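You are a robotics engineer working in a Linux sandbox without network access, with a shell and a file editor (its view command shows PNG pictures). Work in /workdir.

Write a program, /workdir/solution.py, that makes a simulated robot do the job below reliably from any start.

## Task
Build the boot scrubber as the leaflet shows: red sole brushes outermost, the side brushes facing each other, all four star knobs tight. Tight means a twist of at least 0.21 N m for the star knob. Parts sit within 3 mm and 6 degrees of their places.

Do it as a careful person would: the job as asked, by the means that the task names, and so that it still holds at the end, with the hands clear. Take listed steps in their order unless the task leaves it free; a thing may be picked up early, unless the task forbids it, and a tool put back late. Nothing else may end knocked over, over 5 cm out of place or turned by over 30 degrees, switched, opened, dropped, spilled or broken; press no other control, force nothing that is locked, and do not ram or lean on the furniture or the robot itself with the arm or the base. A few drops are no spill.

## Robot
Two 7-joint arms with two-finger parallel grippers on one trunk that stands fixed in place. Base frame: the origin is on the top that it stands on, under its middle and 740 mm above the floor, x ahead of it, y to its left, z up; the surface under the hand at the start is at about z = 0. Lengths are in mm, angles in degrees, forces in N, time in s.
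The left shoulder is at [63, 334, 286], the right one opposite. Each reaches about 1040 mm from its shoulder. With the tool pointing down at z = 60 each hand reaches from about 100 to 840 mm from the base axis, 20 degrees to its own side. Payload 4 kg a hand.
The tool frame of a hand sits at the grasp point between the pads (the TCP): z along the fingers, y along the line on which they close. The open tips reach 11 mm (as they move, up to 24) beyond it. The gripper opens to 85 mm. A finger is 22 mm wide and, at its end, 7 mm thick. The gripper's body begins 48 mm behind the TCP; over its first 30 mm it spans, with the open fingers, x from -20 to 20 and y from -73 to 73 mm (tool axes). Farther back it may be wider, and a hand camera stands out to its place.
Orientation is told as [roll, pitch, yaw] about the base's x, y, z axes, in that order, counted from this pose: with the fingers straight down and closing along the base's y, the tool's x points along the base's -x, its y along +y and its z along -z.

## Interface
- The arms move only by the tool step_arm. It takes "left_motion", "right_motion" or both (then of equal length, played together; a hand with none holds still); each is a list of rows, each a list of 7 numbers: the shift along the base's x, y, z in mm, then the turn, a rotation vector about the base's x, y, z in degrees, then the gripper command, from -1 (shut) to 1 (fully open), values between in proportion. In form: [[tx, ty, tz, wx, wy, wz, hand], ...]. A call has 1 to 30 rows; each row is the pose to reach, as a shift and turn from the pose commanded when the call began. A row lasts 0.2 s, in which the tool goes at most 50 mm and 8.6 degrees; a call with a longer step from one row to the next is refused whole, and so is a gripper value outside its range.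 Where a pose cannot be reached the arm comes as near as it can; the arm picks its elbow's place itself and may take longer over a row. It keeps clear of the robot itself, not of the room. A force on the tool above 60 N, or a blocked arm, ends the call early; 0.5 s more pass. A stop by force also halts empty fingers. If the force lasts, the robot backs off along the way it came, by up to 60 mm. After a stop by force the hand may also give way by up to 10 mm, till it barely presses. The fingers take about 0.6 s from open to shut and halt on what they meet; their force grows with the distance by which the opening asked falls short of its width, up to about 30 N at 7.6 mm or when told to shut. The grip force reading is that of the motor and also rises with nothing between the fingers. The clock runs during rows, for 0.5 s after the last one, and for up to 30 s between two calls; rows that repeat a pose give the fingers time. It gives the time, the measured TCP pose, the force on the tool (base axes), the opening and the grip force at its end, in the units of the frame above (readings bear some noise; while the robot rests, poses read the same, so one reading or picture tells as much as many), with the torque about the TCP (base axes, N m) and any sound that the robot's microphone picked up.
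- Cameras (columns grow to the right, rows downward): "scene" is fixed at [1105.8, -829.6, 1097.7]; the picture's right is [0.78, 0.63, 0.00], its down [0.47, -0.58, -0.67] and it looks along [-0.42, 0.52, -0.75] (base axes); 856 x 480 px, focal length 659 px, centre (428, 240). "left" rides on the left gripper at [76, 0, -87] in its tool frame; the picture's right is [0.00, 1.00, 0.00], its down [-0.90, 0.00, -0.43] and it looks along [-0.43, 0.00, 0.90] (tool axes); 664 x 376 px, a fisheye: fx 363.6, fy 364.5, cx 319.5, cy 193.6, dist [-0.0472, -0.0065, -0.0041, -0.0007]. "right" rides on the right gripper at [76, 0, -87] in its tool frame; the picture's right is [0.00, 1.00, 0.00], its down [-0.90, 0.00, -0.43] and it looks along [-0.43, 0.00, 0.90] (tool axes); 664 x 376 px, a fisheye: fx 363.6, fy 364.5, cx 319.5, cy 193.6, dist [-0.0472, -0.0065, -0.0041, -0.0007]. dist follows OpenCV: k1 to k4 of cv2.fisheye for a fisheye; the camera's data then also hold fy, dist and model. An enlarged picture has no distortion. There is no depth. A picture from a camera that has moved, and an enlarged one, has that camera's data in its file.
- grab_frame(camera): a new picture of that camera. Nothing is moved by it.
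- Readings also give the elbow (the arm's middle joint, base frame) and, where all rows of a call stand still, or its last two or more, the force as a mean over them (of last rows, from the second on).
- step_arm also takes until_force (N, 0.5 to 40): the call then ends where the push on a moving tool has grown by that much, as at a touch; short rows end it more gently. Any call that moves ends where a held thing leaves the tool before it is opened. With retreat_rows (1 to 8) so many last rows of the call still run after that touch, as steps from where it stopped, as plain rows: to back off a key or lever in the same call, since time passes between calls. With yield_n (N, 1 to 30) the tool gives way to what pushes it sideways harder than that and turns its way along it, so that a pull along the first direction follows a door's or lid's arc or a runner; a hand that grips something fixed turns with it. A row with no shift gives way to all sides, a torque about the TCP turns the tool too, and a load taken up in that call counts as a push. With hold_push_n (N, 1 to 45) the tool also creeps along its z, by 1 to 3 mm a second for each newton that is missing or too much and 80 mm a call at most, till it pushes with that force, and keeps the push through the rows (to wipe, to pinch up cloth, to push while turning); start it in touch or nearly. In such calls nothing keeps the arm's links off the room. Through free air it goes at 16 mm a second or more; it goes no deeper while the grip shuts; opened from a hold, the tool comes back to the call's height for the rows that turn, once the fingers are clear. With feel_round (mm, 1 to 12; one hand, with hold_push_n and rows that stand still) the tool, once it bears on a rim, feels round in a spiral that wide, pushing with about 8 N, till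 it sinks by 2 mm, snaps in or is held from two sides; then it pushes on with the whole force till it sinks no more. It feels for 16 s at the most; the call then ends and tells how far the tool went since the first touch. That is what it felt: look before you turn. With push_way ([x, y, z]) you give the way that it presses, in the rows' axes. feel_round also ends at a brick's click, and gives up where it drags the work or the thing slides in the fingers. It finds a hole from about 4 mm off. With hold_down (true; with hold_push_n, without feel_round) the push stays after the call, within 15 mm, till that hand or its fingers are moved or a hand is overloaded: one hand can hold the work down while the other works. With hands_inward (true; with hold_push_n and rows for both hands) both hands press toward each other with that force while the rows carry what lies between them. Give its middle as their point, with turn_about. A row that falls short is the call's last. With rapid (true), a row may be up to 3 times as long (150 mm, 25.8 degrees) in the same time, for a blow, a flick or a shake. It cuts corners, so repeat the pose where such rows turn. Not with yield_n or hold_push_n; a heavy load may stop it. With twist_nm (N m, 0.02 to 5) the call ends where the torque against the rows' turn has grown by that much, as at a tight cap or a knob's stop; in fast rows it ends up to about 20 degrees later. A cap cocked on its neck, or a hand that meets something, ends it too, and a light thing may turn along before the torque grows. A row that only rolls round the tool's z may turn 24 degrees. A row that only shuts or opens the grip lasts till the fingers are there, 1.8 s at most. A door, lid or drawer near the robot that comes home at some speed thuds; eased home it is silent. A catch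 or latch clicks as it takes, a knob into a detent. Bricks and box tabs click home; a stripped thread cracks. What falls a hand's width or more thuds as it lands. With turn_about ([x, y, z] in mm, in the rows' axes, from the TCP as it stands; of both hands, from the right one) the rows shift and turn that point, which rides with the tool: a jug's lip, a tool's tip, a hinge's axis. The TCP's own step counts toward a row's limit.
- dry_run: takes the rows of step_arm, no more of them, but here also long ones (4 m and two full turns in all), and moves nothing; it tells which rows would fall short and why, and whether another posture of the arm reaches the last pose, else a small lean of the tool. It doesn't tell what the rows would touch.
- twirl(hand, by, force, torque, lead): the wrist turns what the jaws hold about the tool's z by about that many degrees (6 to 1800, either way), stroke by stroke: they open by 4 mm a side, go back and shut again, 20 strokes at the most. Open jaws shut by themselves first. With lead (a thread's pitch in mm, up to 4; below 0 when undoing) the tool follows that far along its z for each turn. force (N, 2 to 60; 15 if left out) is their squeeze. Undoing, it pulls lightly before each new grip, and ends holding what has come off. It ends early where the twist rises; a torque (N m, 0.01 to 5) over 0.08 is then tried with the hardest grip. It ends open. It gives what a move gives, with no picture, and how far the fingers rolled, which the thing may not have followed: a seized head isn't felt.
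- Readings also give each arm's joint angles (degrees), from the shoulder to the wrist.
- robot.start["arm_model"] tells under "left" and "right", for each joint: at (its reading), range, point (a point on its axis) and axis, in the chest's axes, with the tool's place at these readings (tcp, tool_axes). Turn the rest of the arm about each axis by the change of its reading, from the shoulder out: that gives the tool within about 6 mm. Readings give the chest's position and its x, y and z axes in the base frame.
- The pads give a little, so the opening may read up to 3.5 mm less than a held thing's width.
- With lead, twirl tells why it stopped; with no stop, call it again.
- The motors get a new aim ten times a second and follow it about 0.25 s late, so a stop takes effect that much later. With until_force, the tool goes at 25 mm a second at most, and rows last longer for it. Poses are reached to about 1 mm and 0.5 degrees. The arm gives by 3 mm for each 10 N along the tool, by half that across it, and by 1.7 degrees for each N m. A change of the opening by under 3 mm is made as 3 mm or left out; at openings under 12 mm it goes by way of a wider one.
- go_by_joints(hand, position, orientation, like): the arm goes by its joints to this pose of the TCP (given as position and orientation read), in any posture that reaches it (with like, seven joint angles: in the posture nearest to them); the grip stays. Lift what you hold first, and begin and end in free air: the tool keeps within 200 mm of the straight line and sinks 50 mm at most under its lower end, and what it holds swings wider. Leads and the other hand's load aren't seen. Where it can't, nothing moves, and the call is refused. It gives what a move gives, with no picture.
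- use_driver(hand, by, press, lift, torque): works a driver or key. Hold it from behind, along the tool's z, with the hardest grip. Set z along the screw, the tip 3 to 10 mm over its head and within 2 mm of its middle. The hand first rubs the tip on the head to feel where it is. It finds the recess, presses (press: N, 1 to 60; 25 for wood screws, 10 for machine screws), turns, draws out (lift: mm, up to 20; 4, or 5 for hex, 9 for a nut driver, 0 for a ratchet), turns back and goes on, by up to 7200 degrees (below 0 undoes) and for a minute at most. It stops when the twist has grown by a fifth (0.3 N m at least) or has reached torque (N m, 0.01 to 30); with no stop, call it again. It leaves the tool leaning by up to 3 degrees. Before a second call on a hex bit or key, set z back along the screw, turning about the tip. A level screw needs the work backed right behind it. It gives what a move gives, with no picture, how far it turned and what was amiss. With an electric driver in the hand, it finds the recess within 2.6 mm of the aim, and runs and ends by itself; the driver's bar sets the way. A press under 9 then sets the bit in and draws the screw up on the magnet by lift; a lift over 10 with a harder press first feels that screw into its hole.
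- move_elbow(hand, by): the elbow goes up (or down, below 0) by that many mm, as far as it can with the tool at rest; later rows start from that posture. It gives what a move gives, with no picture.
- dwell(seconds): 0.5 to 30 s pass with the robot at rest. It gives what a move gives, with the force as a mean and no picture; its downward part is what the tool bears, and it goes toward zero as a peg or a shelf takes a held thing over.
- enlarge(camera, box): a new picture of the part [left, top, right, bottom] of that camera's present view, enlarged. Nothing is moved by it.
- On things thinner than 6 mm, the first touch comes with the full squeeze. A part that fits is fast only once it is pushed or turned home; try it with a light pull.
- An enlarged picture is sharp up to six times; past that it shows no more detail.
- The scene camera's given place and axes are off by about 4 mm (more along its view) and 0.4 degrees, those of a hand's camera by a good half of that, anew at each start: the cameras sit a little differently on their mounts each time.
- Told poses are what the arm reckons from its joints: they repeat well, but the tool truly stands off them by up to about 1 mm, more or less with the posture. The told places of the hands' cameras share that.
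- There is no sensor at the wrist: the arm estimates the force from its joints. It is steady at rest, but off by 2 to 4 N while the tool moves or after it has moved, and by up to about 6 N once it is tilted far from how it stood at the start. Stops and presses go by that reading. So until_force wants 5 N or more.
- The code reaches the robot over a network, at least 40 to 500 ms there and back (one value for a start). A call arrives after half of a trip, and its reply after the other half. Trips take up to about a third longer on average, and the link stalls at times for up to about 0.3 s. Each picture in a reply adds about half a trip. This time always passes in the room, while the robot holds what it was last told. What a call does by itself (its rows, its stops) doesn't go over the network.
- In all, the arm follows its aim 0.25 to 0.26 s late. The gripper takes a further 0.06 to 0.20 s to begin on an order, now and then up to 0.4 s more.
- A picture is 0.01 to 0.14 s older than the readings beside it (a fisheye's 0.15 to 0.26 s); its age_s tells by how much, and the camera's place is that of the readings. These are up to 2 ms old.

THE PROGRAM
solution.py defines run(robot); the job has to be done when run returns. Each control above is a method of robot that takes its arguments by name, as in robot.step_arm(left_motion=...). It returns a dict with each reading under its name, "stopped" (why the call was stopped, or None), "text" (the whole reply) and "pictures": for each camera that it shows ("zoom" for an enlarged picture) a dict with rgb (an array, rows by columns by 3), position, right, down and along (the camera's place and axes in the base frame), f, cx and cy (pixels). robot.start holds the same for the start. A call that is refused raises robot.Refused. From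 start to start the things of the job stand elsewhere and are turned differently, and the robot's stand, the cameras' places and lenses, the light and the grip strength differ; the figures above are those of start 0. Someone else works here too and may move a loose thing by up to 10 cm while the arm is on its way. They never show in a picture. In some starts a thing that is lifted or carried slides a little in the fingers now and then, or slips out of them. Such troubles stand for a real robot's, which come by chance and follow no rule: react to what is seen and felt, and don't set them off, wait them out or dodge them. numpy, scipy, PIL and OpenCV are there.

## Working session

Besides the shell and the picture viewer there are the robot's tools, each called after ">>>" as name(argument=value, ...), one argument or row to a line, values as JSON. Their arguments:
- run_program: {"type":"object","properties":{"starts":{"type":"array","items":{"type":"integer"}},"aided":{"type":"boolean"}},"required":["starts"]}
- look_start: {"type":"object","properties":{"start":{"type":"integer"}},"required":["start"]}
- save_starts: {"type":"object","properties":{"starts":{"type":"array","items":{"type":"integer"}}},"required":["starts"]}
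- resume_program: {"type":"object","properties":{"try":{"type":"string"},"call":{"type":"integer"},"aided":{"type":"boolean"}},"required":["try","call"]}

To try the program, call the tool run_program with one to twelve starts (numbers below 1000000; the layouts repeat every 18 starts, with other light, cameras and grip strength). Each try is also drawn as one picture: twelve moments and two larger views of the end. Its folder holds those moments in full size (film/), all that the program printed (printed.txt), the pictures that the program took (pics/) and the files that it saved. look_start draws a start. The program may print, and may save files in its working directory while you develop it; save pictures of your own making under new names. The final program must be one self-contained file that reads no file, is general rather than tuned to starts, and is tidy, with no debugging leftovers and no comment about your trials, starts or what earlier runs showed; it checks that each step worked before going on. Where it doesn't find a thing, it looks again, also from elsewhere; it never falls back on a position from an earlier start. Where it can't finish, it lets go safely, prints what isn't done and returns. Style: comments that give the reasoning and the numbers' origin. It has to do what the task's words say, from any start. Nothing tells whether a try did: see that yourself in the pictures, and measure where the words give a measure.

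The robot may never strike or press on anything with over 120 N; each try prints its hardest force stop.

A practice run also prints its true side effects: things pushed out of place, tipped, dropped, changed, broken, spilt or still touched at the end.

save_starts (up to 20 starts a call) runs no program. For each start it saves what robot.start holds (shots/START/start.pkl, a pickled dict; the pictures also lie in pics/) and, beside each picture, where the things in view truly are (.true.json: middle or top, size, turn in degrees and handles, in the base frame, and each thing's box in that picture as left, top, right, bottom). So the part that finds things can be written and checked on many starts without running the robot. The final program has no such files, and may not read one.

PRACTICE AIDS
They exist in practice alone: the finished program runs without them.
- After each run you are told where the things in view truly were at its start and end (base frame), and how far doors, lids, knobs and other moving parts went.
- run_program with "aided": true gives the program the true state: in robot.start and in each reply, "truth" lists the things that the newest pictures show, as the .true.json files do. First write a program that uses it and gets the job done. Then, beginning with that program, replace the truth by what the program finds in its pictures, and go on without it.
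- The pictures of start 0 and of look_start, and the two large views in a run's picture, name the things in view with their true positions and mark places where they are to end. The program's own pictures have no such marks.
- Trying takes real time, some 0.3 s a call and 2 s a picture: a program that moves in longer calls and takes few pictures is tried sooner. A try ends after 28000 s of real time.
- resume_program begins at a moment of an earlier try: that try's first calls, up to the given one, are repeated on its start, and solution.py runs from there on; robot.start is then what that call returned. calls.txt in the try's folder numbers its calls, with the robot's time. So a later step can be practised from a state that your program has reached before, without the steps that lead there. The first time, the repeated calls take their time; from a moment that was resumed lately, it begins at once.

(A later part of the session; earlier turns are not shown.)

```bash
cd /workdir && ls && wc -l src/*.py && cat build.sh && cat dev/debug.py
```

```text
build.sh
dev
dv.py
h.sh
kin.py
l.sh
m.py
mont.py
pics
runs
shots
solution.py
src
src_016
src_018
start0
v.py
  250 src/a_model.py
  259 src/b_vision.py
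  171 src/c_arm.py
  608 src/d_job.py
 1288 total
#!/bin/sh
# usage: build.sh [extra dev files]
cd /workdir && cat src/*.py "$@" > solution.py && python3 -c "import solution" && rm -rf __pycache__ && wc -l solution.py


# ======== development only ========
import time as _time, traceback as _tb, pickle as _pk, inspect as _in_
np.set_printoptions(precision=2, suppress=True, linewidth=200)
_N = [0]; _CLOCK = [0]; _PICS = []; _HELD = []; _J = []; _STATES = {}; _ALL = []
def _log(*a):
    with open('log.txt', 'a') as f: print(*a, file=f)
def _s(v):
    if isinstance(v, np.ndarray) and v.shape == (4, 4):
        e = Rotation.from_matrix(v[:3, :3] if v[2, 2] > 0 else v[:3, :3] @ DOWN[:3, :3]).as_euler('xyz', degrees=True)
        return '<%.1f %.1f %.1f r%.1f p%.1f y%.1f>' % (*v[:3, 3], *e)
    if isinstance(v, (Arm, Kind)): return v.name
    if isinstance(v, Seat): return f'{v.kind.name}#{SEATS.index(v)}'
    if isinstance(v, Grasp): return f'G({v.arm.name[0]} {v.point.round(1)} y{v.yaw:.0f} l{v.lean:.0f} w{v.width:.0f}/{v.opening:.0f})'
    if isinstance(v, Picture): return 'pic%s' % getattr(v, 'n', '')
    if isinstance(v, (list, tuple)): return '[' + ' '.join(_s(x) for x in v) + ']'
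    if isinstance(v, float): return '%.2f' % v
    if isinstance(v, np.ndarray) and v.size > 12: return '..'
    if callable(v): return '-'
    return str(v)
class _Robot:
    def __init__(s, r): s._r = r; s.start = r.start; s.Refused = r.Refused
    def __getattr__(s, name):
        f = getattr(s._r, name)
        def g(**k):
            try: r = f(**k)
            except s.Refused as e: _log('      REFUSED', name, e); raise
            _N[0] += 1
            if 'clock' in r: _CLOCK[0] = r['clock']
            return r
        return g
_call = Arm.call
def _c(self, control, aim=None, **k):
    r = _call(self, control, aim, **k)
    g = lambda n: r[self.name + '_' + n]
    extra = [l for l in r['text'].split('\n') if l and not l.startswith(('left_', 'right_', 'chest', 'clock', 'left joints', 'right joints'))]
    err = ''
    if aim is not None: d = steps_of(inv(aim) @ self.pose); err = 'err %s' % (aim[:3, :3] @ d[:3]).round(1)
    _log('     ', _N[0], control[:5], self.name[0], 't', r['clock'], _s(self.pose), err, 'F', g('ft_force'), g('torque'), 'w', g('width'), 'q7', int(g('joint angles')[6]),
         {a: b for a, b in k.items() if 'motion' not in a and a != 'hand'} or '', extra or '')
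    return r
Arm.call = _c
_look = Arm.look
def _l(self):
    p = _look(self); p.n = _N[0]; _PICS.append((p.n, self.name, self.correction, self.pose, self.opening)); _LAST[:] = [p]; return p
_LAST = []
Arm.look = _l
_BF = []
_bf = best_fit
def best_fit(*a):
    _BF[:] = _bf(*a); return tuple(_BF)
_watch = Job.watch
def _w(self, *a, **k):
    load = self.load
    try: return _watch(self, *a, **k)
    except Trouble as e: _log('  !! watch', e); raise
    finally:
        p = _LAST[0]; T = load.pose
        _log('   HELD', load.kind.name, _s(p), 'slide', steps_of(inv(load.first) @ load.held).round(1), 'on plate', _s(inv(self.plate) @ T), 'q', np.round(agreement(p, T, load.kind.edges), 2), 'w', load.arm.opening)
        _HELD.append((p.n, load.kind.name, load.held, self.plate))
Job.watch = _w
def _state(j):
    return dict(plate=j.plate, corr=[a.correction for a in j.arms], offset=[a.offset.copy() for a in j.arms], command=[a.command for a in j.arms],
                seen={k.name: v[:] for k, v in j.seen.items()}, done=len(j.done), vacated=j.vacated[:])
def _wrap(name):
    f = getattr(Job, name)
    def w(self, *a, **k):
        if name == 'install': _STATES[_N[0]] = _state(self)
        if name in ('fetch', 'mount', 'calibrate', 'install', 'set_down', 'pull_clear'): _log('>>', name, _s(a), 'call', _N[0])
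        try: r = f(self, *a, **k)
        except Trouble as e:
            if not hasattr(e, 'told'): e.told = 1; _log('  !!', name, e)
            raise
        if name == 'fit_plate': a = a[:1]
        if name == 'sinks': a = (a[1], steps_of(a[2])[[0, 1, 5]])
        if name not in ('fetch', 'mount', 'install', 'free_hands', 'set_down', 'pull_clear') and not (name == 'loose' and not r):
            _log('  ', name, _s(a), '->', _s(r), 'pic%s' % _LAST[0].n if _LAST else '', 'plate ' + _s(self.plate) if 'plate' in name and self.plate is not None and name != 'fit_plate' else '', 'corr %s' % steps_of(a[0].correction) if name == 'calibrate' else '', '', _s([steps_of(inv(self.plate @ a[0].pose) @ _BF[0]), _BF[1]]) if name in ('sits', 'see_knob') else '')
        return r
    setattr(Job, name, w)
for _n, _f in list(vars(Job).items()):
    if _in_.isfunction(_f) and not _in_.isgeneratorfunction(_f) and _n not in ('__init__', 'watch', 'arms_by_distance', 'look_at', 'look_down', 'marks', 'tool_at', 'look_at_plate', 'let_go', 'plan', 'built', 'obstacles', 'make_way', 'count', 'yaws', 'over', 'close_on', 'berths'): _wrap(_n)
_init = Job.__init__
def _in(self, robot): _init(self, robot); _J.append(self)
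Job.__init__ = _in
_run = run
def run(robot):
    t = _time.time()
    try: _run(_Robot(robot))
    except SystemExit: pass
    except Exception: _log(_tb.format_exc()); print(_tb.format_exc()[-600:])
    finally:
        _pk.dump((_PICS, _HELD, _STATES), open('dbg.pkl', 'wb'))
        print('done', len(_J[0].done), 'calls', _N[0], 'clock', _CLOCK[0], 'real %.0f' % (_time.time() - t), 'cpu %.0f' % _time.process_time())
```

```bash
cd /workdir && cat src/d_job.py | head -520
```

```text
# ---------------------------------------------------------------------------------- the job

# How sure a pose is, by axis (see fit).
FLAT = (5, 5, 0.01, 0.01, 0.01, 1)  # a thing that lies at a known height
CALIBRATED = (5, 5, 2, 0.01, 0.01, 1)  # the plate: the camera's height is off by up to 1 mm
UNCALIBRATED = (10, 10, 5, 0.3, 0.3, 2)

MARKS_SEEN, RIM_SEEN = 0.45, 0.7  # the agreement from which they count as found

LEVELS = (0.0, FLOOR, PLATE_TOP, CLAMP.rest, 97.0)  # parts lie flat there; 97 is a side brush's top
HEAPS = (20.0, 33.0, BRISTLE_TOP, 97.0)  # a fallen part may lie on others
PITCH = 1.25  # of the M8 studs
TWIST = 0.35  # N m: well over the 0.21 asked, and under what the pads can hold (over 0.5)
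# Where a part doesn't go in: shifts along and across it, and turns that move its ends as much.
NUDGES = [pose(x, y, 0, yaw) for x, y, yaw in (
    (0, 0, 0), (1, 0, 0), (-1, 0, 0), (0, 1, 0), (0, -1, 0), (0, 0, 0.5), (0, 0, -0.5),
    (0, 0, 0), (1.4, 1.4, 0), (-1.4, -1.4, 0), (1.4, -1.4, 0), (-1.4, 1.4, 0))]


@dataclass
class Grasp:
    arm: Arm
    point: np.ndarray  # between the lowest corners of the finger tips
    yaw: float
    lean: float
    width: float
    opening: float = FULL_OPEN

    @property
    def pose(self):
        tips = tool(*self.point, self.yaw, self.lean)  # a finger is 22 mm wide
        return raised(tips, 11 * np.sin(np.radians(self.lean))) @ pose(z=-tip_reach(self.width))

    def room(self, obstacles):
        return room(apply(self.pose, hand_points(self.opening)), obstacles)


def grasp_of(arm, kind, T, yaw, lean):
    """How a part lying at T is taken for mounting."""
    point = apply(T, [0, (kind.low[1] + kind.high[1]) / 2, kind.tips]) - kind.offset * pose(yaw=yaw)[:3, 0]
    point[2] = max(point[2], min(T[2, 3], FLOOR) + 1.5)
    return Grasp(arm, point, yaw, lean, kind.width, kind.width + 14)


def shallow_grasps(arm, kind, T, yaw):
    """Holds anywhere along a part by the bare last 6 mm of the pads, which need the least room."""
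    for x in np.arange(kind.low[0] + 8, kind.high[0] - 7, 8):
        for z in {high[2] - 6 for _, high in kind.boxes}:
            between_pads = [b for b in kind.boxes if abs(x) < b[1, 0] + 11 and z < b[1, 2]]
            if between_pads and all(abs(abs(x) - b[1, 0] - 4) > 7 for b in between_pads):
                low, high = np.min(between_pads, (0, 1))[1], np.max(between_pads, (0, 1))[1]
                yield Grasp(arm, apply(T, [x, (low + high) / 2, z]), yaw, 0, high - low, high - low + 5)


def turns_of(kind, T):
    """Guesses for a fit: a knob's lobes may point anywhere."""
    return [T @ pose(yaw=turn) for turn in (range(0, 51, 10) if kind is KNOB else [0])]


def lies_flat(T):
    return slant(T) < 0.2 and np.isclose(T[2, 3], LEVELS, atol=0.1).any()


@dataclass
class Load:
    """A part in the fingers."""
    arm: Arm
    kind: Kind
    origin: np.ndarray  # where it was taken
    first: np.ndarray   # its pose in the tool as it was taken
    held: np.ndarray    # its pose in the tool as last seen

    @property
    def pose(self):
        return self.arm.pose @ self.held


class Job:
    def __init__(self, robot):
        self.robot = robot
        self.arms = [Arm(robot, name) for name in ('right', 'left')]
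        self.plate = None
        self.done = []   # the seats that are filled
        self.seen = {seat.kind: [] for seat in SEATS}  # loose parts, as last seen
        self.load = None
        self.berth = None  # where the part in work lay flat
        self.vacated = []  # where brushes lay on a floor
        self.nudges = cycle(NUDGES)

    # ------------------------------------------------------------------------------ looking

    def built(self, margin=0.0, plate=None):
        """The boxes of the parts that are mounted."""
        plate = self.plate if plate is None else plate
        return [b for seat in self.done for b in placed(plate @ seat.pose, seat.kind.boxes, margin)]

    def obstacles(self):
        loose = [b for kind, poses in self.seen.items() for T in poses for b in placed(T, kind.boxes)]
        return [] if self.plate is None else placed(self.plate, PLATE.boxes) + self.built() + loose

    def arms_by_distance(self, point):
        return sorted(self.arms, key=lambda arm: np.linalg.norm(arm.shoulder[:2] - point[:2]))

    def make_way(self, arm):
        for other in self.arms:
            if other is not arm:
                other.park()

    def look_at(self, arm, point, distance, like):
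        goal = arm.aimed_at(point, distance, like)
        while room(apply(goal, hand_points(FULL_OPEN)), self.obstacles()) < 10:
            goal = raised(goal, 10)
        self.make_way(arm)
        arm.travel(goal, rest=2)
        return arm.look()

    def look_down(self, point, distance):
        """With the nearer arm, its wrist on its own side, where it reaches farthest."""
        arm = self.arms_by_distance(point)[0]
        arm.set_opening(FULL_OPEN)
        return self.look_at(arm, point, distance, tool(0, 0, 0, 180 - 90 * arm.side, LEAN))

    # ------------------------------------------------------------------------------ the plate

    def count(self, kind):
        return sum(seat.kind is kind for seat in self.done)

    def marks(self):
        """The tops of the pins and studs that no part covers yet."""
        if self.count(SIDE) == 2:
            return STUB_EDGES[self.count(KNOB) * len(STUB_EDGES) // 4:]
        return np.vstack([STUD_EDGES, PIN_EDGES[len(self.done) * len(PIN_EDGES) // 4:]])

    def fit_plate(self, picture, guess, spread, far=False):
        """Fits the marks, which are exact, with a little help from the rim, which is found from
        farther off. Returns the pose and how well the marks and the rim agree with it."""
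        picture = picture.behind(self.built(-1.0, guess))
        if far:
            guess = fit(picture, guess, PLATE.edges, spread, 8.0)
        guesses = [pose(*guess[:2, 3] + shift, 0, heading(guess))
                   for shift in ((0, 0), (1.5, 0), (-1.5, 0), (0, 1.5), (0, -1.5))]
        edges = np.vstack([self.marks(), PLATE.edges * [1, 1, 1, 1, 1, 1, 1, 0.2]])
        T, _ = best_fit(picture, guesses, edges, spread)
        if agreement(picture, T, self.marks())[0] < MARKS_SEEN:
            T = fit(picture, guesses[0], PLATE.edges, spread)
        rim, share = agreement(picture, T, PLATE.edges)
        return T, agreement(picture, T, self.marks())[0], rim * (share > 0.15)

    def look_at_plate(self, spot):
        """From over its middle, the side brushes would hide two of its edges."""
        return self.look_down(spot - [0, 110 if self.count(SIDE) else 0, 0], 380)

    def find_plate(self):
        scene = Picture(self.robot.grab_frame(camera='scene')['pictures']['scene'])
        spots = [T[:3, 3] for T in matches(scene, PLATE, 0.0, 3) if looks_like(scene, PLATE, T)]
        if self.plate is not None:
            spots.insert(0, self.plate[:3, 3])
        for spot in spots + [np.array([x, y, 0.0]) for y in (0, -200, 200) for x in (550, 400, 700)]:
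            picture = self.look_at_plate(spot)
            for T in matches(picture, PLATE, 0.0, 3):
                T = pose(*T[:2, 3], 0, wrapped(heading(T), 180))
                T, marks, rim = self.fit_plate(picture, T, CALIBRATED if self.done else UNCALIBRATED, True)
                if rim > (0.4 if marks > MARKS_SEEN else RIM_SEEN) and picture.shows(T[:3, 3]):
                    self.plate = pose(*T[:2, 3], 0, heading(T))
                    return
        raise Trouble("the plate isn't to be seen")

    def calibrate(self, arm):
        """Views from three sides and at two leans tell the mount's shift and tilt from the plate's
        place; views from beside each other tell its roll from the plate's turn. Returns whether
        they agree, to about half a millimetre."""
        views, own = [], 180 - 90 * arm.side
        for yaw, lean, aside in ((own, 5, 0), (own, LEAN, 110), (own, LEAN, -110), (180, LEAN, 100),
                                 (180, LEAN, -100), (180, 0, 0), (360 - own, 0, 0)):
            point = apply(pose(*self.plate[:2, 3], 50, yaw), [0, aside, 0])
            picture = self.look_at(arm, point, 280, tool(0, 0, 0, yaw, lean))
            T, marks, _ = self.fit_plate(picture, self.plate, UNCALIBRATED, True)
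            if marks > MARKS_SEEN:
                views.append((picture, edge_hits(picture, T, self.marks(), 0.6)))
                arm.correction, self.plate, miss = calibrated(views, self.plate)
        if len(views) >= 5 and miss < 0.9:
            return True
        arm.correction = np.eye(4)
        return False

    def measure_plate(self, picture):
        """Whether the plate is still about in its place. Where the light or a knob hides the
        marks, the rim tells."""
        T, marks, rim = self.fit_plate(picture, self.plate, CALIBRATED)
        if marks > MARKS_SEEN or rim > RIM_SEEN:
            self.plate = T
        return self.plate is T

    # ------------------------------------------------------------------------------ loose parts

    def loose(self, picture, kind, level):
        """What is built hides itself and all behind it from the search. A knob on a stud may be
        fast on it."""
        studs = [self.plate @ pose(x, y) for x, y in STUDS if kind is KNOB]
        return [T for T in detect(picture.behind(self.built(2.0)), kind, level)
                if all(apart(T, stud) > 12 for stud in studs)]

    def search(self, kind):
        """Yields rough poses of loose parts: those seen before, then those of a new look round."""
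        spots = [(0, -340), (0, 340), (0, 0), (0, -480), (0, 480), (-150, -300), (-150, 300)]
        while True:
            while self.seen[kind]:
                yield self.seen[kind].pop(0)
            if not spots:
                return
            picture = self.look_down(apply(self.plate, [*spots.pop(0), 0]), 420)
            for other in {seat.kind for seat in SEATS if seat not in self.done}:
                self.seen[other] = distinct(self.loose(picture, other, other.rest) + self.seen[other])
            # One that lies on others goes first.
            heaped = [T for level in HEAPS for T in self.loose(picture, kind, level) if T[2, 3] > kind.rest + 5]
            self.seen[kind] = distinct(self.seen[kind][::-1] + heaped)[::-1]

    def inspect(self, kind, rough):
        """Measures the part from close by. Returns None if it isn't there any more."""
        picture = self.look_down(apply(rough, [0, 0, kind.top]), 170 if kind.round else 230)
        z = rough[2, 3]
        for level in (z, kind.rest, z - 6, z + 6):  # seen from afar, its height is unsure
            found = sorted(self.loose(picture, kind, level), key=lambda T: apart(T, rough))
            there = bool(found) and apart(found[0], rough) < 15
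            if there:
                break
        self.seen[kind] = distinct(found + self.seen[kind])[int(there):]
        if not there:
            return None
        T = found[0]
        level = min(LEVELS, key=lambda z: abs(z - T[2, 3]) - 2 * (z == kind.rest))
        if abs(T[2, 3] - level) > 3.5 or slant(T) > 2:
            return T
        return fit(picture, pose(*T[:2, 3], level, heading(T)), kind.edges, FLAT, 2.0)

    def tool_at(self, arm, place, kind, held, spare=-3.0):
        """The tool pose that brings the held part to this place, or None if out of reach."""
        T = place @ inv(held)
        turns = [180 + arm.bearing(place) - heading(T)] if kind.round else np.arange(0, 360, kind.period)
        poses = sorted((place @ pose(yaw=turn) @ inv(held) for turn in turns),
                       key=lambda T: abs(heading(T) - 180 + 45 * arm.side))
        return next((T for T in poses if arm.reaches(T, spare)), None)

    def yaws(self, arm, kind, T):
        """The headings of the hand that suit a part, best first."""
        axes = [heading(T)]
        if kind.round:  # they stand in rows along the plate, with the tray's rim close beside them
            axes = heading(self.plate) + np.array([90, 45, 135, 0])
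        yaws = [yaw for axis in axes for yaw in
                sorted([axis % 360, (axis + 180) % 360], key=lambda yaw: abs(yaw - 180 + 90 * arm.side))]
        if kind is KNOB:  # one pad on a lobe and the other on two, so that it doesn't turn in them
            yaws = [yaw + wrapped(heading(T) - 90 - yaw, kind.period / 2) for yaw in yaws]
        return yaws

    def plan(self, kind, T, place):
        """A grasp with room for the hand that can bring the part from T to the place, or None."""
        obstacles = self.obstacles()
        for arm, spare, lean in product(self.arms_by_distance(T[:3, 3]), (4, 0), kind.leans):
            for yaw in self.yaws(arm, kind, T):
                grasp = grasp_of(arm, kind, T, yaw, lean)
                goal = self.tool_at(arm, place, kind, inv(grasp.pose) @ T, spare)
                if goal is not None and arm.reaches(grasp.pose, spare):
                    for play, needed in ((14, 1.5), (10, 1.5), (6, 0)):
                        grasp.opening = kind.width + play
                        if grasp.room(obstacles) > needed:
                            return grasp
        return None

    def berths(self, kind, near):
        """Free and flat places to put a part down, the nearest first."""
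        if not kind.round:
            return [] if self.berth is None else [self.berth]
        # A round part wouldn't find its peg again, but the floor where brushes lay is free. The
        # fingers need 40 mm round it, and the hand above them 90 mm from what is built.
        spots = [T @ pose(x) for T in self.vacated for x in (0, -40, 40, -80, 80)]
        obstacles, plate = self.obstacles(), placed(self.plate, PLATE.boxes)
        spots = [T for T in spots if room([T[:3, 3]], obstacles) > 40 and room([T[:3, 3]], plate) > 90]
        ledges = [raised(self.plate @ seat.pose, SIDE.top) for seat in self.done if seat.kind is SIDE]
        return sorted(spots, key=lambda T: apart(T, near)) + ledges

    def fetch(self, seat):
        """Finds and takes a part for the seat."""
        kind, place = seat.kind, self.plate @ seat.pose
        for rough in islice(self.search(kind), 12):
            T = self.inspect(kind, rough)
            if T is None:
                continue
            # Only a part that lay flat is sure to sit well in the pads, so another is laid flat
            # first. A round one that the near arm can't bring to its stud is handed on that way.
            berths = self.berths(kind, place)
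            direct = [place] if lies_flat(T) or not berths else []
            detours = (berth for berth in berths if kind.round and self.plan(kind, berth, place) or not direct)
            for goal in chain(direct, detours):
                grasp = self.plan(kind, T, goal)
                if grasp is not None:
                    if self.take(kind, T, grasp):
                        if goal is place:
                            return
                        if lies_flat(T):
                            self.watch()
                        self.set_down(goal)
                    break
            else:
                self.pull_clear(kind, T)
        raise Trouble(f'no {kind.name} is to be had')

    def close_on(self, kind, T, grasp):
        """Looks once more from just above, goes down and grips. Returns where the part lies, or
        None if it has been moved."""
        arm = grasp.arm
        self.make_way(arm)
        arm.set_opening(grasp.opening)
        arm.travel(raised(grasp.pose, kind.high[2] + 15), rest=2)
        picture = arm.look()
        now, quality = best_fit(picture, [T], kind.edges, FLAT)
        if quality < 0.6 * kind.quality and lies_flat(T):
            self.seen[kind].insert(0, T)
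            return None
        goal = pose(*(now - T)[:2, 3]) @ grasp.pose if lies_flat(T) else grasp.pose
        if arm.feel(goal, 5, 10):
            if arm.pose[2, 3] > goal[2, 3] + 6:
                raise Trouble(f'the fingers met something on the way to the {kind.name}')
            arm.go(raised(arm.aim, 1.5))  # a tip stands on the tray's rim, a rail or a clip
        arm.grip(0)
        if abs(arm.opening - grasp.width) > 3:
            raise Trouble(f'the fingers shut to {arm.opening:.0f} mm, not on the {kind.name}')
        return now

    def take(self, kind, T, grasp):
        arm, flat = grasp.arm, lies_flat(T)
        T = self.close_on(kind, T, grasp)
        if T is None:
            return False
        # The pads have drawn the part to their middle, but it still stands on its level.
        T, _ = best_fit(arm.look(), turns_of(kind, T), kind.edges, (4, 4, 0.01, 0.01, 0.01, 3))
        self.load = Load(arm, kind, T, inv(arm.pose) @ T, inv(arm.pose) @ T)
        if flat:
            self.berth = T
            if kind in (RED, BLACK, SIDE) and T[2, 3] < FLOOR + 1:
                self.vacated.append(T)
        arm.lift()
        return True

    def pull_clear(self, kind, T):
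        """Draws a part that lies too close to another a little aside, so that the fingers fit."""
        obstacles = self.obstacles()
        arm = self.arms_by_distance(T[:3, 3])[0]
        yaw = self.yaws(arm, kind, T)[0]
        grasps = [grasp for grasp in shallow_grasps(arm, kind, T, yaw) if arm.reaches(grasp.pose)]
        if kind.round or not grasps:
            return

        def worth(shift):  # room counts up to 4 mm, and short ways are better
            moved_to = T @ pose(*shift)
            body = apply(raised(moved_to, 3), points_in(kind.boxes))
            gap = grasp_of(arm, kind, moved_to, yaw, LEAN).room(obstacles)
            return min(gap, room(body, obstacles), 4) - 0.05 * np.linalg.norm(shift)

        shift = max(((x, y) for x in (0, -20, 20) for y in range(-24, 25, 4)), key=worth)
        grasp = max(grasps, key=lambda grasp: min(grasp.room(obstacles), 3)
                    - 0.005 * np.linalg.norm(grasp.point - T[:3, 3]))
        if shift == (0, 0) or grasp.room(obstacles) < 0 or self.close_on(kind, T, grasp) is None:
            return
        way = pose(*T[:3, :3] @ [*shift, 0])
        start = arm.aim
        arm.move(raised(start, 2), raised(way @ start, 2), way @ start, stride=4, until_force=15)
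        arm.grip(grasp.opening)
        arm.rise()
        self.seen[kind].insert(0, way @ T)

    def watch(self, picture=None):
        """Measures how the load lies in the fingers; the pads leave it free in their plane only."""
        load = self.load
        arm, kind = load.arm, load.kind
        if abs(arm.opening - kind.width) > 3:
            raise Trouble(f'the {kind.name} has slipped from the fingers')
        picture = picture or arm.look()
        # The scraper's narrow top tells nothing of its depth, but any slide moves its end.
        blind = kind in (SCRAPER, KNOB)
        depth = 0.01 if blind else 4
        spread = (4, 4 if kind.round else 1, depth, 0.01, 0.01 if kind.round else depth, 3)
        guesses = [raised(load.pose, -drop) for drop in ((0,) if blind else (0, 6, 12))]
        T, quality = best_fit(picture, guesses, kind.edges, spread)
        if quality < 0.6 * kind.quality:
            raise Trouble(f"the {kind.name} isn't to be seen as it was taken")
        load.held = inv(arm.pose) @ T
        slide = steps_of(inv(load.first) @ load.held)
        if np.abs(slide[[0, 1, 2, 4]]).max() > {SCRAPER: 1.2, KNOB: 2.0}.get(kind, 8.0):
            raise Trouble(f'the {kind.name} has slid in the fingers')

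    def set_down(self, place):
        """Carries the load high and lowers it by feel, as it may hang lower than known."""
        arm, kind = self.load.arm, self.load.kind
        goal = self.tool_at(arm, place, kind, self.load.held)
        if goal is None:
            goal = place @ inv(self.load.held)
        arm.travel(raised(goal, 45), CARRY + 25, rest=2)
        arm.feel(raised(goal, -4), 4, 10)
        self.seen[kind].insert(0, place)
        self.berth = None
        self.let_go()

    def let_go(self):
        arm, kind = self.load.arm, self.load.kind
        arm.grip(kind.width + 5)  # next to a mounted sole brush there is room for no more
        self.load = None
        arm.rise()

    # ------------------------------------------------------------------------------ mounting

    def over(self, seat, z, nudge=np.eye(4)):
        """The tool pose that holds the load over its seat, with its underside at z."""
        load = self.load
        place = raised(self.plate @ seat.pose @ nudge, z - seat.pose[2, 3])
        T = self.tool_at(load.arm, place, load.kind, load.held)
        if T is None:
            raise Trouble(f"the {load.kind.name}'s seat is out of reach")
        return T

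    def sinks(self, seat, z, nudge, stride, force):
        """Lowers the load to z. A bar with one end on a pin turns in the pads at little force,
        so its higher end has to be down as well."""
        load = self.load
        load.arm.feel(self.over(seat, z, nudge), stride, force)
        if load.kind is not SLEEVE:  # a stud that comes through a sleeve hides its top
            self.watch()
        T = inv(self.plate) @ load.pose
        return T[2, 3] + load.kind.high[0] * abs(T[2, 0]) < z + 3

    def bites(self, seat, nudge):
        """Starts the knob's thread under a light push, and tries it with a light pull."""
        arm = self.load.arm
        arm.feel(self.over(seat, seat.entry - 7, nudge), 2, 8)
        arm.press(8, 150, 15)
        height = arm.pose[2, 3]
        arm.move(raised(arm.aim, 11), stride=1.5, until_force=20)
        return arm.pose[2, 3] < height + 2.5

    def mount(self, seat):
        load = self.load
        arm, kind = load.arm, load.kind
        like = self.over(seat, seat.pose[2, 3])
        behind = 30 * pose(yaw=heading(like))[:3, 0]
        if kind.round:  # from the inner side, the stud's top stands out against the plate's rim
            point = apply(self.plate, [seat.pose[0, 3], seat.pose[1, 3] / 2, STUD_TOP]) + behind
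        else:  # the far studs show on both sides of the load
            point = self.plate[:3, 3] - behind
        picture = self.look_at(arm, point, 200 if kind.round else 300, like)
        self.watch(picture)
        if not self.measure_plate(picture.behind(placed(load.pose, kind.boxes, 1.0))):
            raise Trouble("the plate isn't where it was")
        arm.travel(self.over(seat, seat.entry + 18), rest=2)
        picture = arm.look()
        self.watch(picture)
        if kind is SCRAPER:  # its slots leave only 1 mm, so the plate is measured again from here
            self.measure_plate(picture.behind(placed(load.pose, kind.boxes, 1.0)))
        # A scraper that meets a slot's wall tilts unseen in the pads, so it gets one try a grasp.
        for nudge in islice(self.nudges, 1 if kind is SCRAPER else 7):
            arm.go(self.over(seat, seat.entry + 3, nudge), stride=4, rest=2)
            if kind is KNOB:
                is_in = self.bites(seat, nudge)
            else:
                is_in = self.sinks(seat, seat.entry - 7, nudge, 2, 8) \
                    and self.sinks(seat, seat.pose[2, 3] + seat.release, nudge, 4, 12)
            if is_in:
                return self.let_go()
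            ends = load.kind.high[0] * abs(load.pose[2, 0])
            arm.go(raised(arm.aim, max(10, seat.entry + 5 + ends - load.pose[2, 3])), stride=4, rest=0)
        raise Trouble(f"the {kind.name} doesn't go in")

    def see_knob(self, seat):
        """The arm for a knob, and the knob's pose (None if it isn't on its stud). Seen aslant,
        its height shows as a shift off the stud."""
        place = self.plate @ seat.pose
        arm = self.arms_by_distance(place[:3, 3])[0]
        arm.set_opening(FULL_OPEN)
        upright = tool(0, 0, 0, 180 + arm.bearing(place))
        picture = self.look_at(arm, apply(place, [0, 0, KNOB.top]), 150, upright)
        guesses = [raised(T, z) for z in (0, 4, 8) for T in turns_of(KNOB, place)]
        T, quality = best_fit(picture, guesses, KNOB.edges, (0.3, 0.3, 5, 0.01, 0.01, 3))
        return arm, T if quality > 0.4 and looks_like(picture, KNOB, T) else None

    def twirl(self, arm, T, by, torque):
        """Turns the knob that stands at T. Returns the twist at which that ended, or 0."""
        grasp = grasp_of(arm, KNOB, T, 180 + arm.bearing(T), 0)
        arm.set_opening(grasp.opening)
        arm.go(raised(grasp.pose, 22), rest=2)
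        if arm.feel(grasp.pose, 5, 10):
            raise Trouble('the fingers met something on the way to the star knob')
        why = arm.call('twirl', hand=arm.name, by=by, force=20, torque=torque,
                       lead=PITCH if by > 0 else -PITCH)['stopped'] or ''
        arm.rise()
        if 'nothing' in why:
            raise Trouble("the fingers didn't find the star knob")
        slip = re.search(r'slip, at about ([\d.]+) N m', why)
        return float(slip[1]) if slip else torque if 'torque asked for' in why else 0.0

    def tighten(self, seat):
        """The twist is only estimated from the joints. So a knob counts as tight once it is down
        on the brush, two twirls in a row have ended at the twist, and the last left its lobes
        where they were."""
        place = self.plate @ seat.pose
        sights, stops = [], 0
        for _ in range(12):  # a twirl gives about 900 degrees; 7 mm of thread take 2000
            arm, T = self.see_knob(seat)
            if T is None:
                raise Trouble("the star knob isn't to be seen on its stud")
            sights.append(T)
            gap, descent = T[2, 3] - place[2, 3], sights[0][2, 3] - T[2, 3]
            grip_at = raised(place, max(0.0, gap))
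            if stops < 2 or abs(wrapped(heading(T) - heading(sights[-2]), KNOB.period)) > 5:
                stops = stops + 1 if self.twirl(arm, grip_at, 1800, TWIST) > 0.8 * TWIST else 0
            elif gap < 3.5 or descent > 4:  # half of the thread's 7 mm
                return
            else:  # stuck high up, it is cross-threaded and has to go back a little
                self.twirl(arm, grip_at, -150, 2 * TWIST)
                stops = 0
        raise Trouble("the star knob doesn't get tight")
```

```bash
cd /workdir && sed -n 520,700p src/d_job.py; cat src/c_arm.py
```

```text
        raise Trouble("the star knob doesn't get tight")

    def sits(self, seat):
        """Whether the part is seen in its seat, within the 3 mm allowed."""
        kind, place = seat.kind, self.plate @ seat.pose
        if kind is KNOB:
            return self.see_knob(seat)[1] is not None
        picture = self.look_down(apply(place, [0, 0, kind.top]), 150 if kind.round else 230)
        picture = picture.behind(placed(self.plate, STUD_BOXES, 1.0))
        T, quality = best_fit(picture, [place], kind.edges, (3, 3, 5, 0.01, 0.01, 3))
        return quality > 0.4 and np.abs(steps_of(inv(place) @ T)[:3]).max() < 3

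    # ------------------------------------------------------------------------------ the whole

    def free_hands(self):
        """A part still held goes to its berth, to be taken afresh, and both hands come up."""
        if self.load is not None:
            load = self.load
            load.arm.move(rest=3)  # fingers that lost their part take that long to shut
            if load.arm.opening > 2.5 and load.arm.command < -0.99:
                if load.pose[2, 3] < STUD_TOP:
                    load.arm.lift()
                load.arm.rise(stride=10)
                self.set_down(next((T for T in self.berths(load.kind, load.origin)
                                    if self.tool_at(load.arm, T, load.kind, load.held) is not None), load.origin))
            self.load = None
        for arm in self.arms:
            if arm.aim[2, 3] < CARRY - 5:
                arm.grip(arm.opening + 5)
                arm.rise()

    def install(self, seat):
        self.berth, self.nudges = None, cycle(NUDGES)
        for again in range(10):
            try:
                if again:  # whatever went wrong may have moved things
                    self.free_hands()
                    self.seen = {kind: [] for kind in self.seen}
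                    if not self.measure_plate(self.look_at_plate(self.plate[:3, 3])):
                        self.find_plate()
                if not (again and self.sits(seat)):
                    self.fetch(seat)
                    self.mount(seat)
                    if seat.kind is not KNOB and not self.sits(seat):
                        raise Trouble(f"the {seat.kind.name} isn't seen in its seat")
                if seat.kind is KNOB:
                    self.tighten(seat)
                return
            except Trouble as trouble:
                print(f'Part {len(self.done) + 1} of {len(SEATS)}: {trouble}.')
        raise Trouble(f"the {seat.kind.name} couldn't be fitted")

    def prepare(self):
        for arm in self.arms:
            arm.unfold()
        for _ in range(3):
            self.find_plate()
            if all(self.calibrate(arm) for arm in self.arms):
                return
        raise Trouble("the views of the plate don't agree")

    def build(self):
        self.prepare()
        for seat in SEATS:
            self.install(seat)
            self.done.append(seat)

    def leave(self):
        self.free_hands()
        for arm in self.arms:
            arm.park()


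def succeeds(step):
    try:
        step()
    except Trouble as trouble:
        print(f'Stopped: {trouble}.')
        return False
    return True


def run(robot):
    job = Job(robot)
    built = succeeds(job.build)
    if not succeeds(job.leave):  # a hand that was held back has let go by now
        succeeds(job.leave)
    missing = ', '.join(seat.kind.name for seat in SEATS if seat not in job.done)
    print('The boot scrubber is built.' if built else f'Not done: {missing}.')


# ---------------------------------------------------------------------------------- moving

class Arm:
    """One arm with its gripper and its camera."""

    def __init__(self, robot, name):
        self.robot, self.name = robot, name
        self.side = 1 if name == 'left' else -1
        self.shoulder = np.array([60.0, 330.0 * self.side, 286.0])
        self.home = tool(420, 470 * self.side, 300, 180)
        # The position readings stand up to 1.5 mm off the places told with the pictures. All is
        # reckoned as the pictures have it, so that offset is taken off the readings.
        self.offset = np.subtract(robot.start[name + '_position'],
                                  (told_camera(robot.start['pictures'][name]) @ inv(CAMERA))[:3, 3])
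        self.read(robot.start)
        self.aim = self.pose  # the commanded pose, from which a call's rows count
        self.correction = np.eye(4)  # from the camera's told pose to its true one
        self.command = 1.0

    def read(self, reply):
        roll, pitch, yaw = reply[self.name + '_orientation']
        self.pose = pose(*(reply[self.name + '_position'] - self.offset), yaw, pitch, roll) @ DOWN
        self.opening = reply[self.name + '_width']
        self.roll = reply[self.name + '_joint angles'][6]

    def call(self, control, aim=None, **arguments):
        """Runs a control that moves the arm and that should leave it commanded to aim."""
        try:
            reply = getattr(self.robot, control)(**arguments)
        except self.robot.Refused as refusal:
            raise Trouble(f'{control} was refused: {refusal}')
        self.read(reply)
        # No reading tells the commanded pose. The tool ends some 0.3 mm off it by chance, so a
        # small difference is believed only in part; a larger one is the arm giving to a push.
        if aim is None or reply['stopped']:
            self.aim = self.pose
        else:
            off = steps_of(inv(aim) @ self.pose)
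            self.aim = aim @ motion(0.3 * off * (np.abs(off).max() < 2.5))
        return reply

    def bearing(self, T):
        """The direction from the shoulder to T."""
        return np.degrees(np.arctan2(*(T[1::-1, 3] - self.shoulder[1::-1])))

    def stretch(self, T):
        """The distance from the shoulder to the wrist, which is 309.5 mm behind the TCP."""
        return np.linalg.norm(apply(T, [0, 0, -309.5]) - self.shoulder)

    def reaches(self, T, spare=0.0):
        """The links (421 and 314 mm) and the elbow's range bound the stretch; the last joint's
        range of 175 degrees either way bounds the heading. The way there comes from above."""
        stretches = self.stretch(T), self.stretch(raised(T, CARRY - T[2, 3]))
        return 265 + spare < min(stretches) and max(stretches) < 724 - spare \
            and abs(heading(T) - 180 - self.bearing(T)) < 160 - spare

    def within_reach(self, T):
        """T, shifted on its level toward or away from the shoulder as far as needed."""
        way = pose(yaw=self.bearing(T))[:2, 0]
        for _ in range(100):
            if 290 < self.stretch(T) < 710:
                break
            T = pose(*way * (5 if self.stretch(T) < 500 else -5)) @ T
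        return T

    def unfold(self):
        """Swings the hand from its start, next to the last joint's limit, to mid range."""
        self.move(pose(450, 380 * self.side, 380) @ pose(*-self.pose[:3, 3]) @ self.pose)
        elbow_up = [-20.0, 40.0, 0.0, 85.0, 0.0, 50.0, 20.0]
        self.call('go_by_joints', self.home, hand=self.name, position=self.home[:3, 3].tolist(),
                  orientation=[0, 0, 180], like=elbow_up)

    def follow(self, start, poses, **options):
        rows = [[*(T[:3, 3] - start[:3, 3]), *steps_of(T @ inv(start))[3:], self.command] for T in poses]
        options[self.name + '_motion'] = np.round(rows, 3).tolist()
        return self.call('step_arm', poses[-1], **options)['stopped']

    def move(self, *goals, stride=40.0, rest=1, **options):
        """Goes straight to each goal in turn. Returns why it was stopped, or None."""
        # Large turns keep away from heading 0, where the last joint's range ends. After turning
        # a knob the hand may stand past it; that joint's angle (mirrored for the arms) tells.
        rough = 180 + self.bearing(self.aim) - self.side * self.roll
        path, now = [self.aim], rough + wrapped(heading(self.aim) - rough)
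        for goal in goals:
            turn = heading(goal) - now
            turn = wrapped(turn) if abs(wrapped(turn)) < 30 else turn
            path += between(path[-1], goal, turn, stride)
            now += turn
        path += path[-1:] * rest
        for first in range(0, len(path) - 1, 21):  # 21 rows turn by less than half a turn
            stopped = self.follow(path[first], path[first + 1:first + 22], **options)
            if stopped:
                return stopped
        return None

    def go(self, *goals, **options):
        """A move through free air, which has to arrive. After a contact the commanded pose may
        lie some millimetres off the tool's; that shows at the move's end and is then made good."""
        for path in (goals, goals[-1:]):
            stopped = self.move(*path, **options)
            short = np.linalg.norm(self.pose[:3, 3] - goals[-1][:3, 3])
            if stopped or short < 2:
                break
            self.aim = self.pose
        if stopped or short > 4:
            raise Trouble(f'the {self.name} hand ended {short:.0f} mm short ({stopped})')

    def feel(self, goal, stride, force):
        """Goes straight down or up. Returns whether a touch stopped it or holds it back."""
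        if self.move(goal, stride=stride, until_force=force):
            self.aim = raised(goal, self.pose[2, 3] - goal[2, 3])
        return abs(self.pose[2, 3] - goal[2, 3]) > 3

    def lift(self):
        """Lifts by feel. The parts weigh under 3 N, so what resists is fast and is let go."""
        stopped = self.move(raised(self.aim, 20), stride=5, rest=0, until_force=15)
        if stopped:
            self.grip(self.opening + 8)
            raise Trouble(f'the {self.name} hand could not lift ({stopped})')

    def rise(self, stride=20.0):
        self.go(raised(self.aim, max(10.0, CARRY - self.aim[2, 3])), stride=stride, rest=0)

    def travel(self, goal, height=CARRY, **options):
        """Up, across and down. With the TCP at CARRY, a held part's underside clears the studs."""
        lifted = [raised(T, max(0.0, height - T[2, 3])) for T in (self.aim, goal)]
        self.go(*lifted, goal, **options)

    def park(self):
        if np.linalg.norm(self.pose[:3, 3] - self.home[:3, 3]) > 10:
            self.travel(self.home, rest=0)

    def set_opening(self, opening):
        """Sets the opening that the next move asks for."""
        self.command = float(np.clip(2 * opening / FULL_OPEN - 1, -1, 1))

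    def grip(self, opening):
        self.set_opening(opening)
        self.move(rest=2)

    def press(self, force, turn, rows):
        """Pushes along the fingers while it turns clockwise, as seen from above."""
        steps = [[0, 0, 0, 0, 0, -turn * (k + 1) / rows, self.command] for k in range(rows)]
        return self.call('step_arm', hold_push_n=force, **{self.name + '_motion': steps})

    def aimed_at(self, point, distance, like):
        """The tool pose, turned as like, whose camera has the point straight ahead."""
        camera = like @ CAMERA
        return self.within_reach(pose(*(point - apply(camera, [0, 0, distance]))) @ like)

    def look(self):
        """The middle of the fisheye's view, 67 degrees square, without distortion."""
        shot = self.robot.enlarge(camera=self.name, box=[132, 0, 508, 376])['pictures']['zoom']
        told = told_camera(shot) @ inv(CAMERA)
        self.offset += 0.2 * (self.pose - told)[:3, 3].clip(-1, 1)  # a mean, as readings are noisy
        self.pose = told
        return Picture(shot, self.correction, placed(self.pose, finger_boxes(self.opening), 1.5))


def between(start, goal, turn, stride):
    """Poses on the straight way, at most stride and 8 degrees apart, with that turn about the
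    vertical."""
    shift = goal[:3, 3] - start[:3, 3]
    rest = steps_of(inv(pose(yaw=turn) @ start) @ goal) * [0, 0, 0, 1, 1, 1]
    count = int(np.ceil(max(np.linalg.norm(shift) / stride, (abs(turn) + np.linalg.norm(rest)) / 8) - 0.001))
    poses = [pose(yaw=turn * k / count) @ start @ motion(rest * k / count) for k in range(1, count + 1)]
    for k, T in enumerate(poses, 1):
        T[:3, 3] = start[:3, 3] + shift * k / count
    return poses
```

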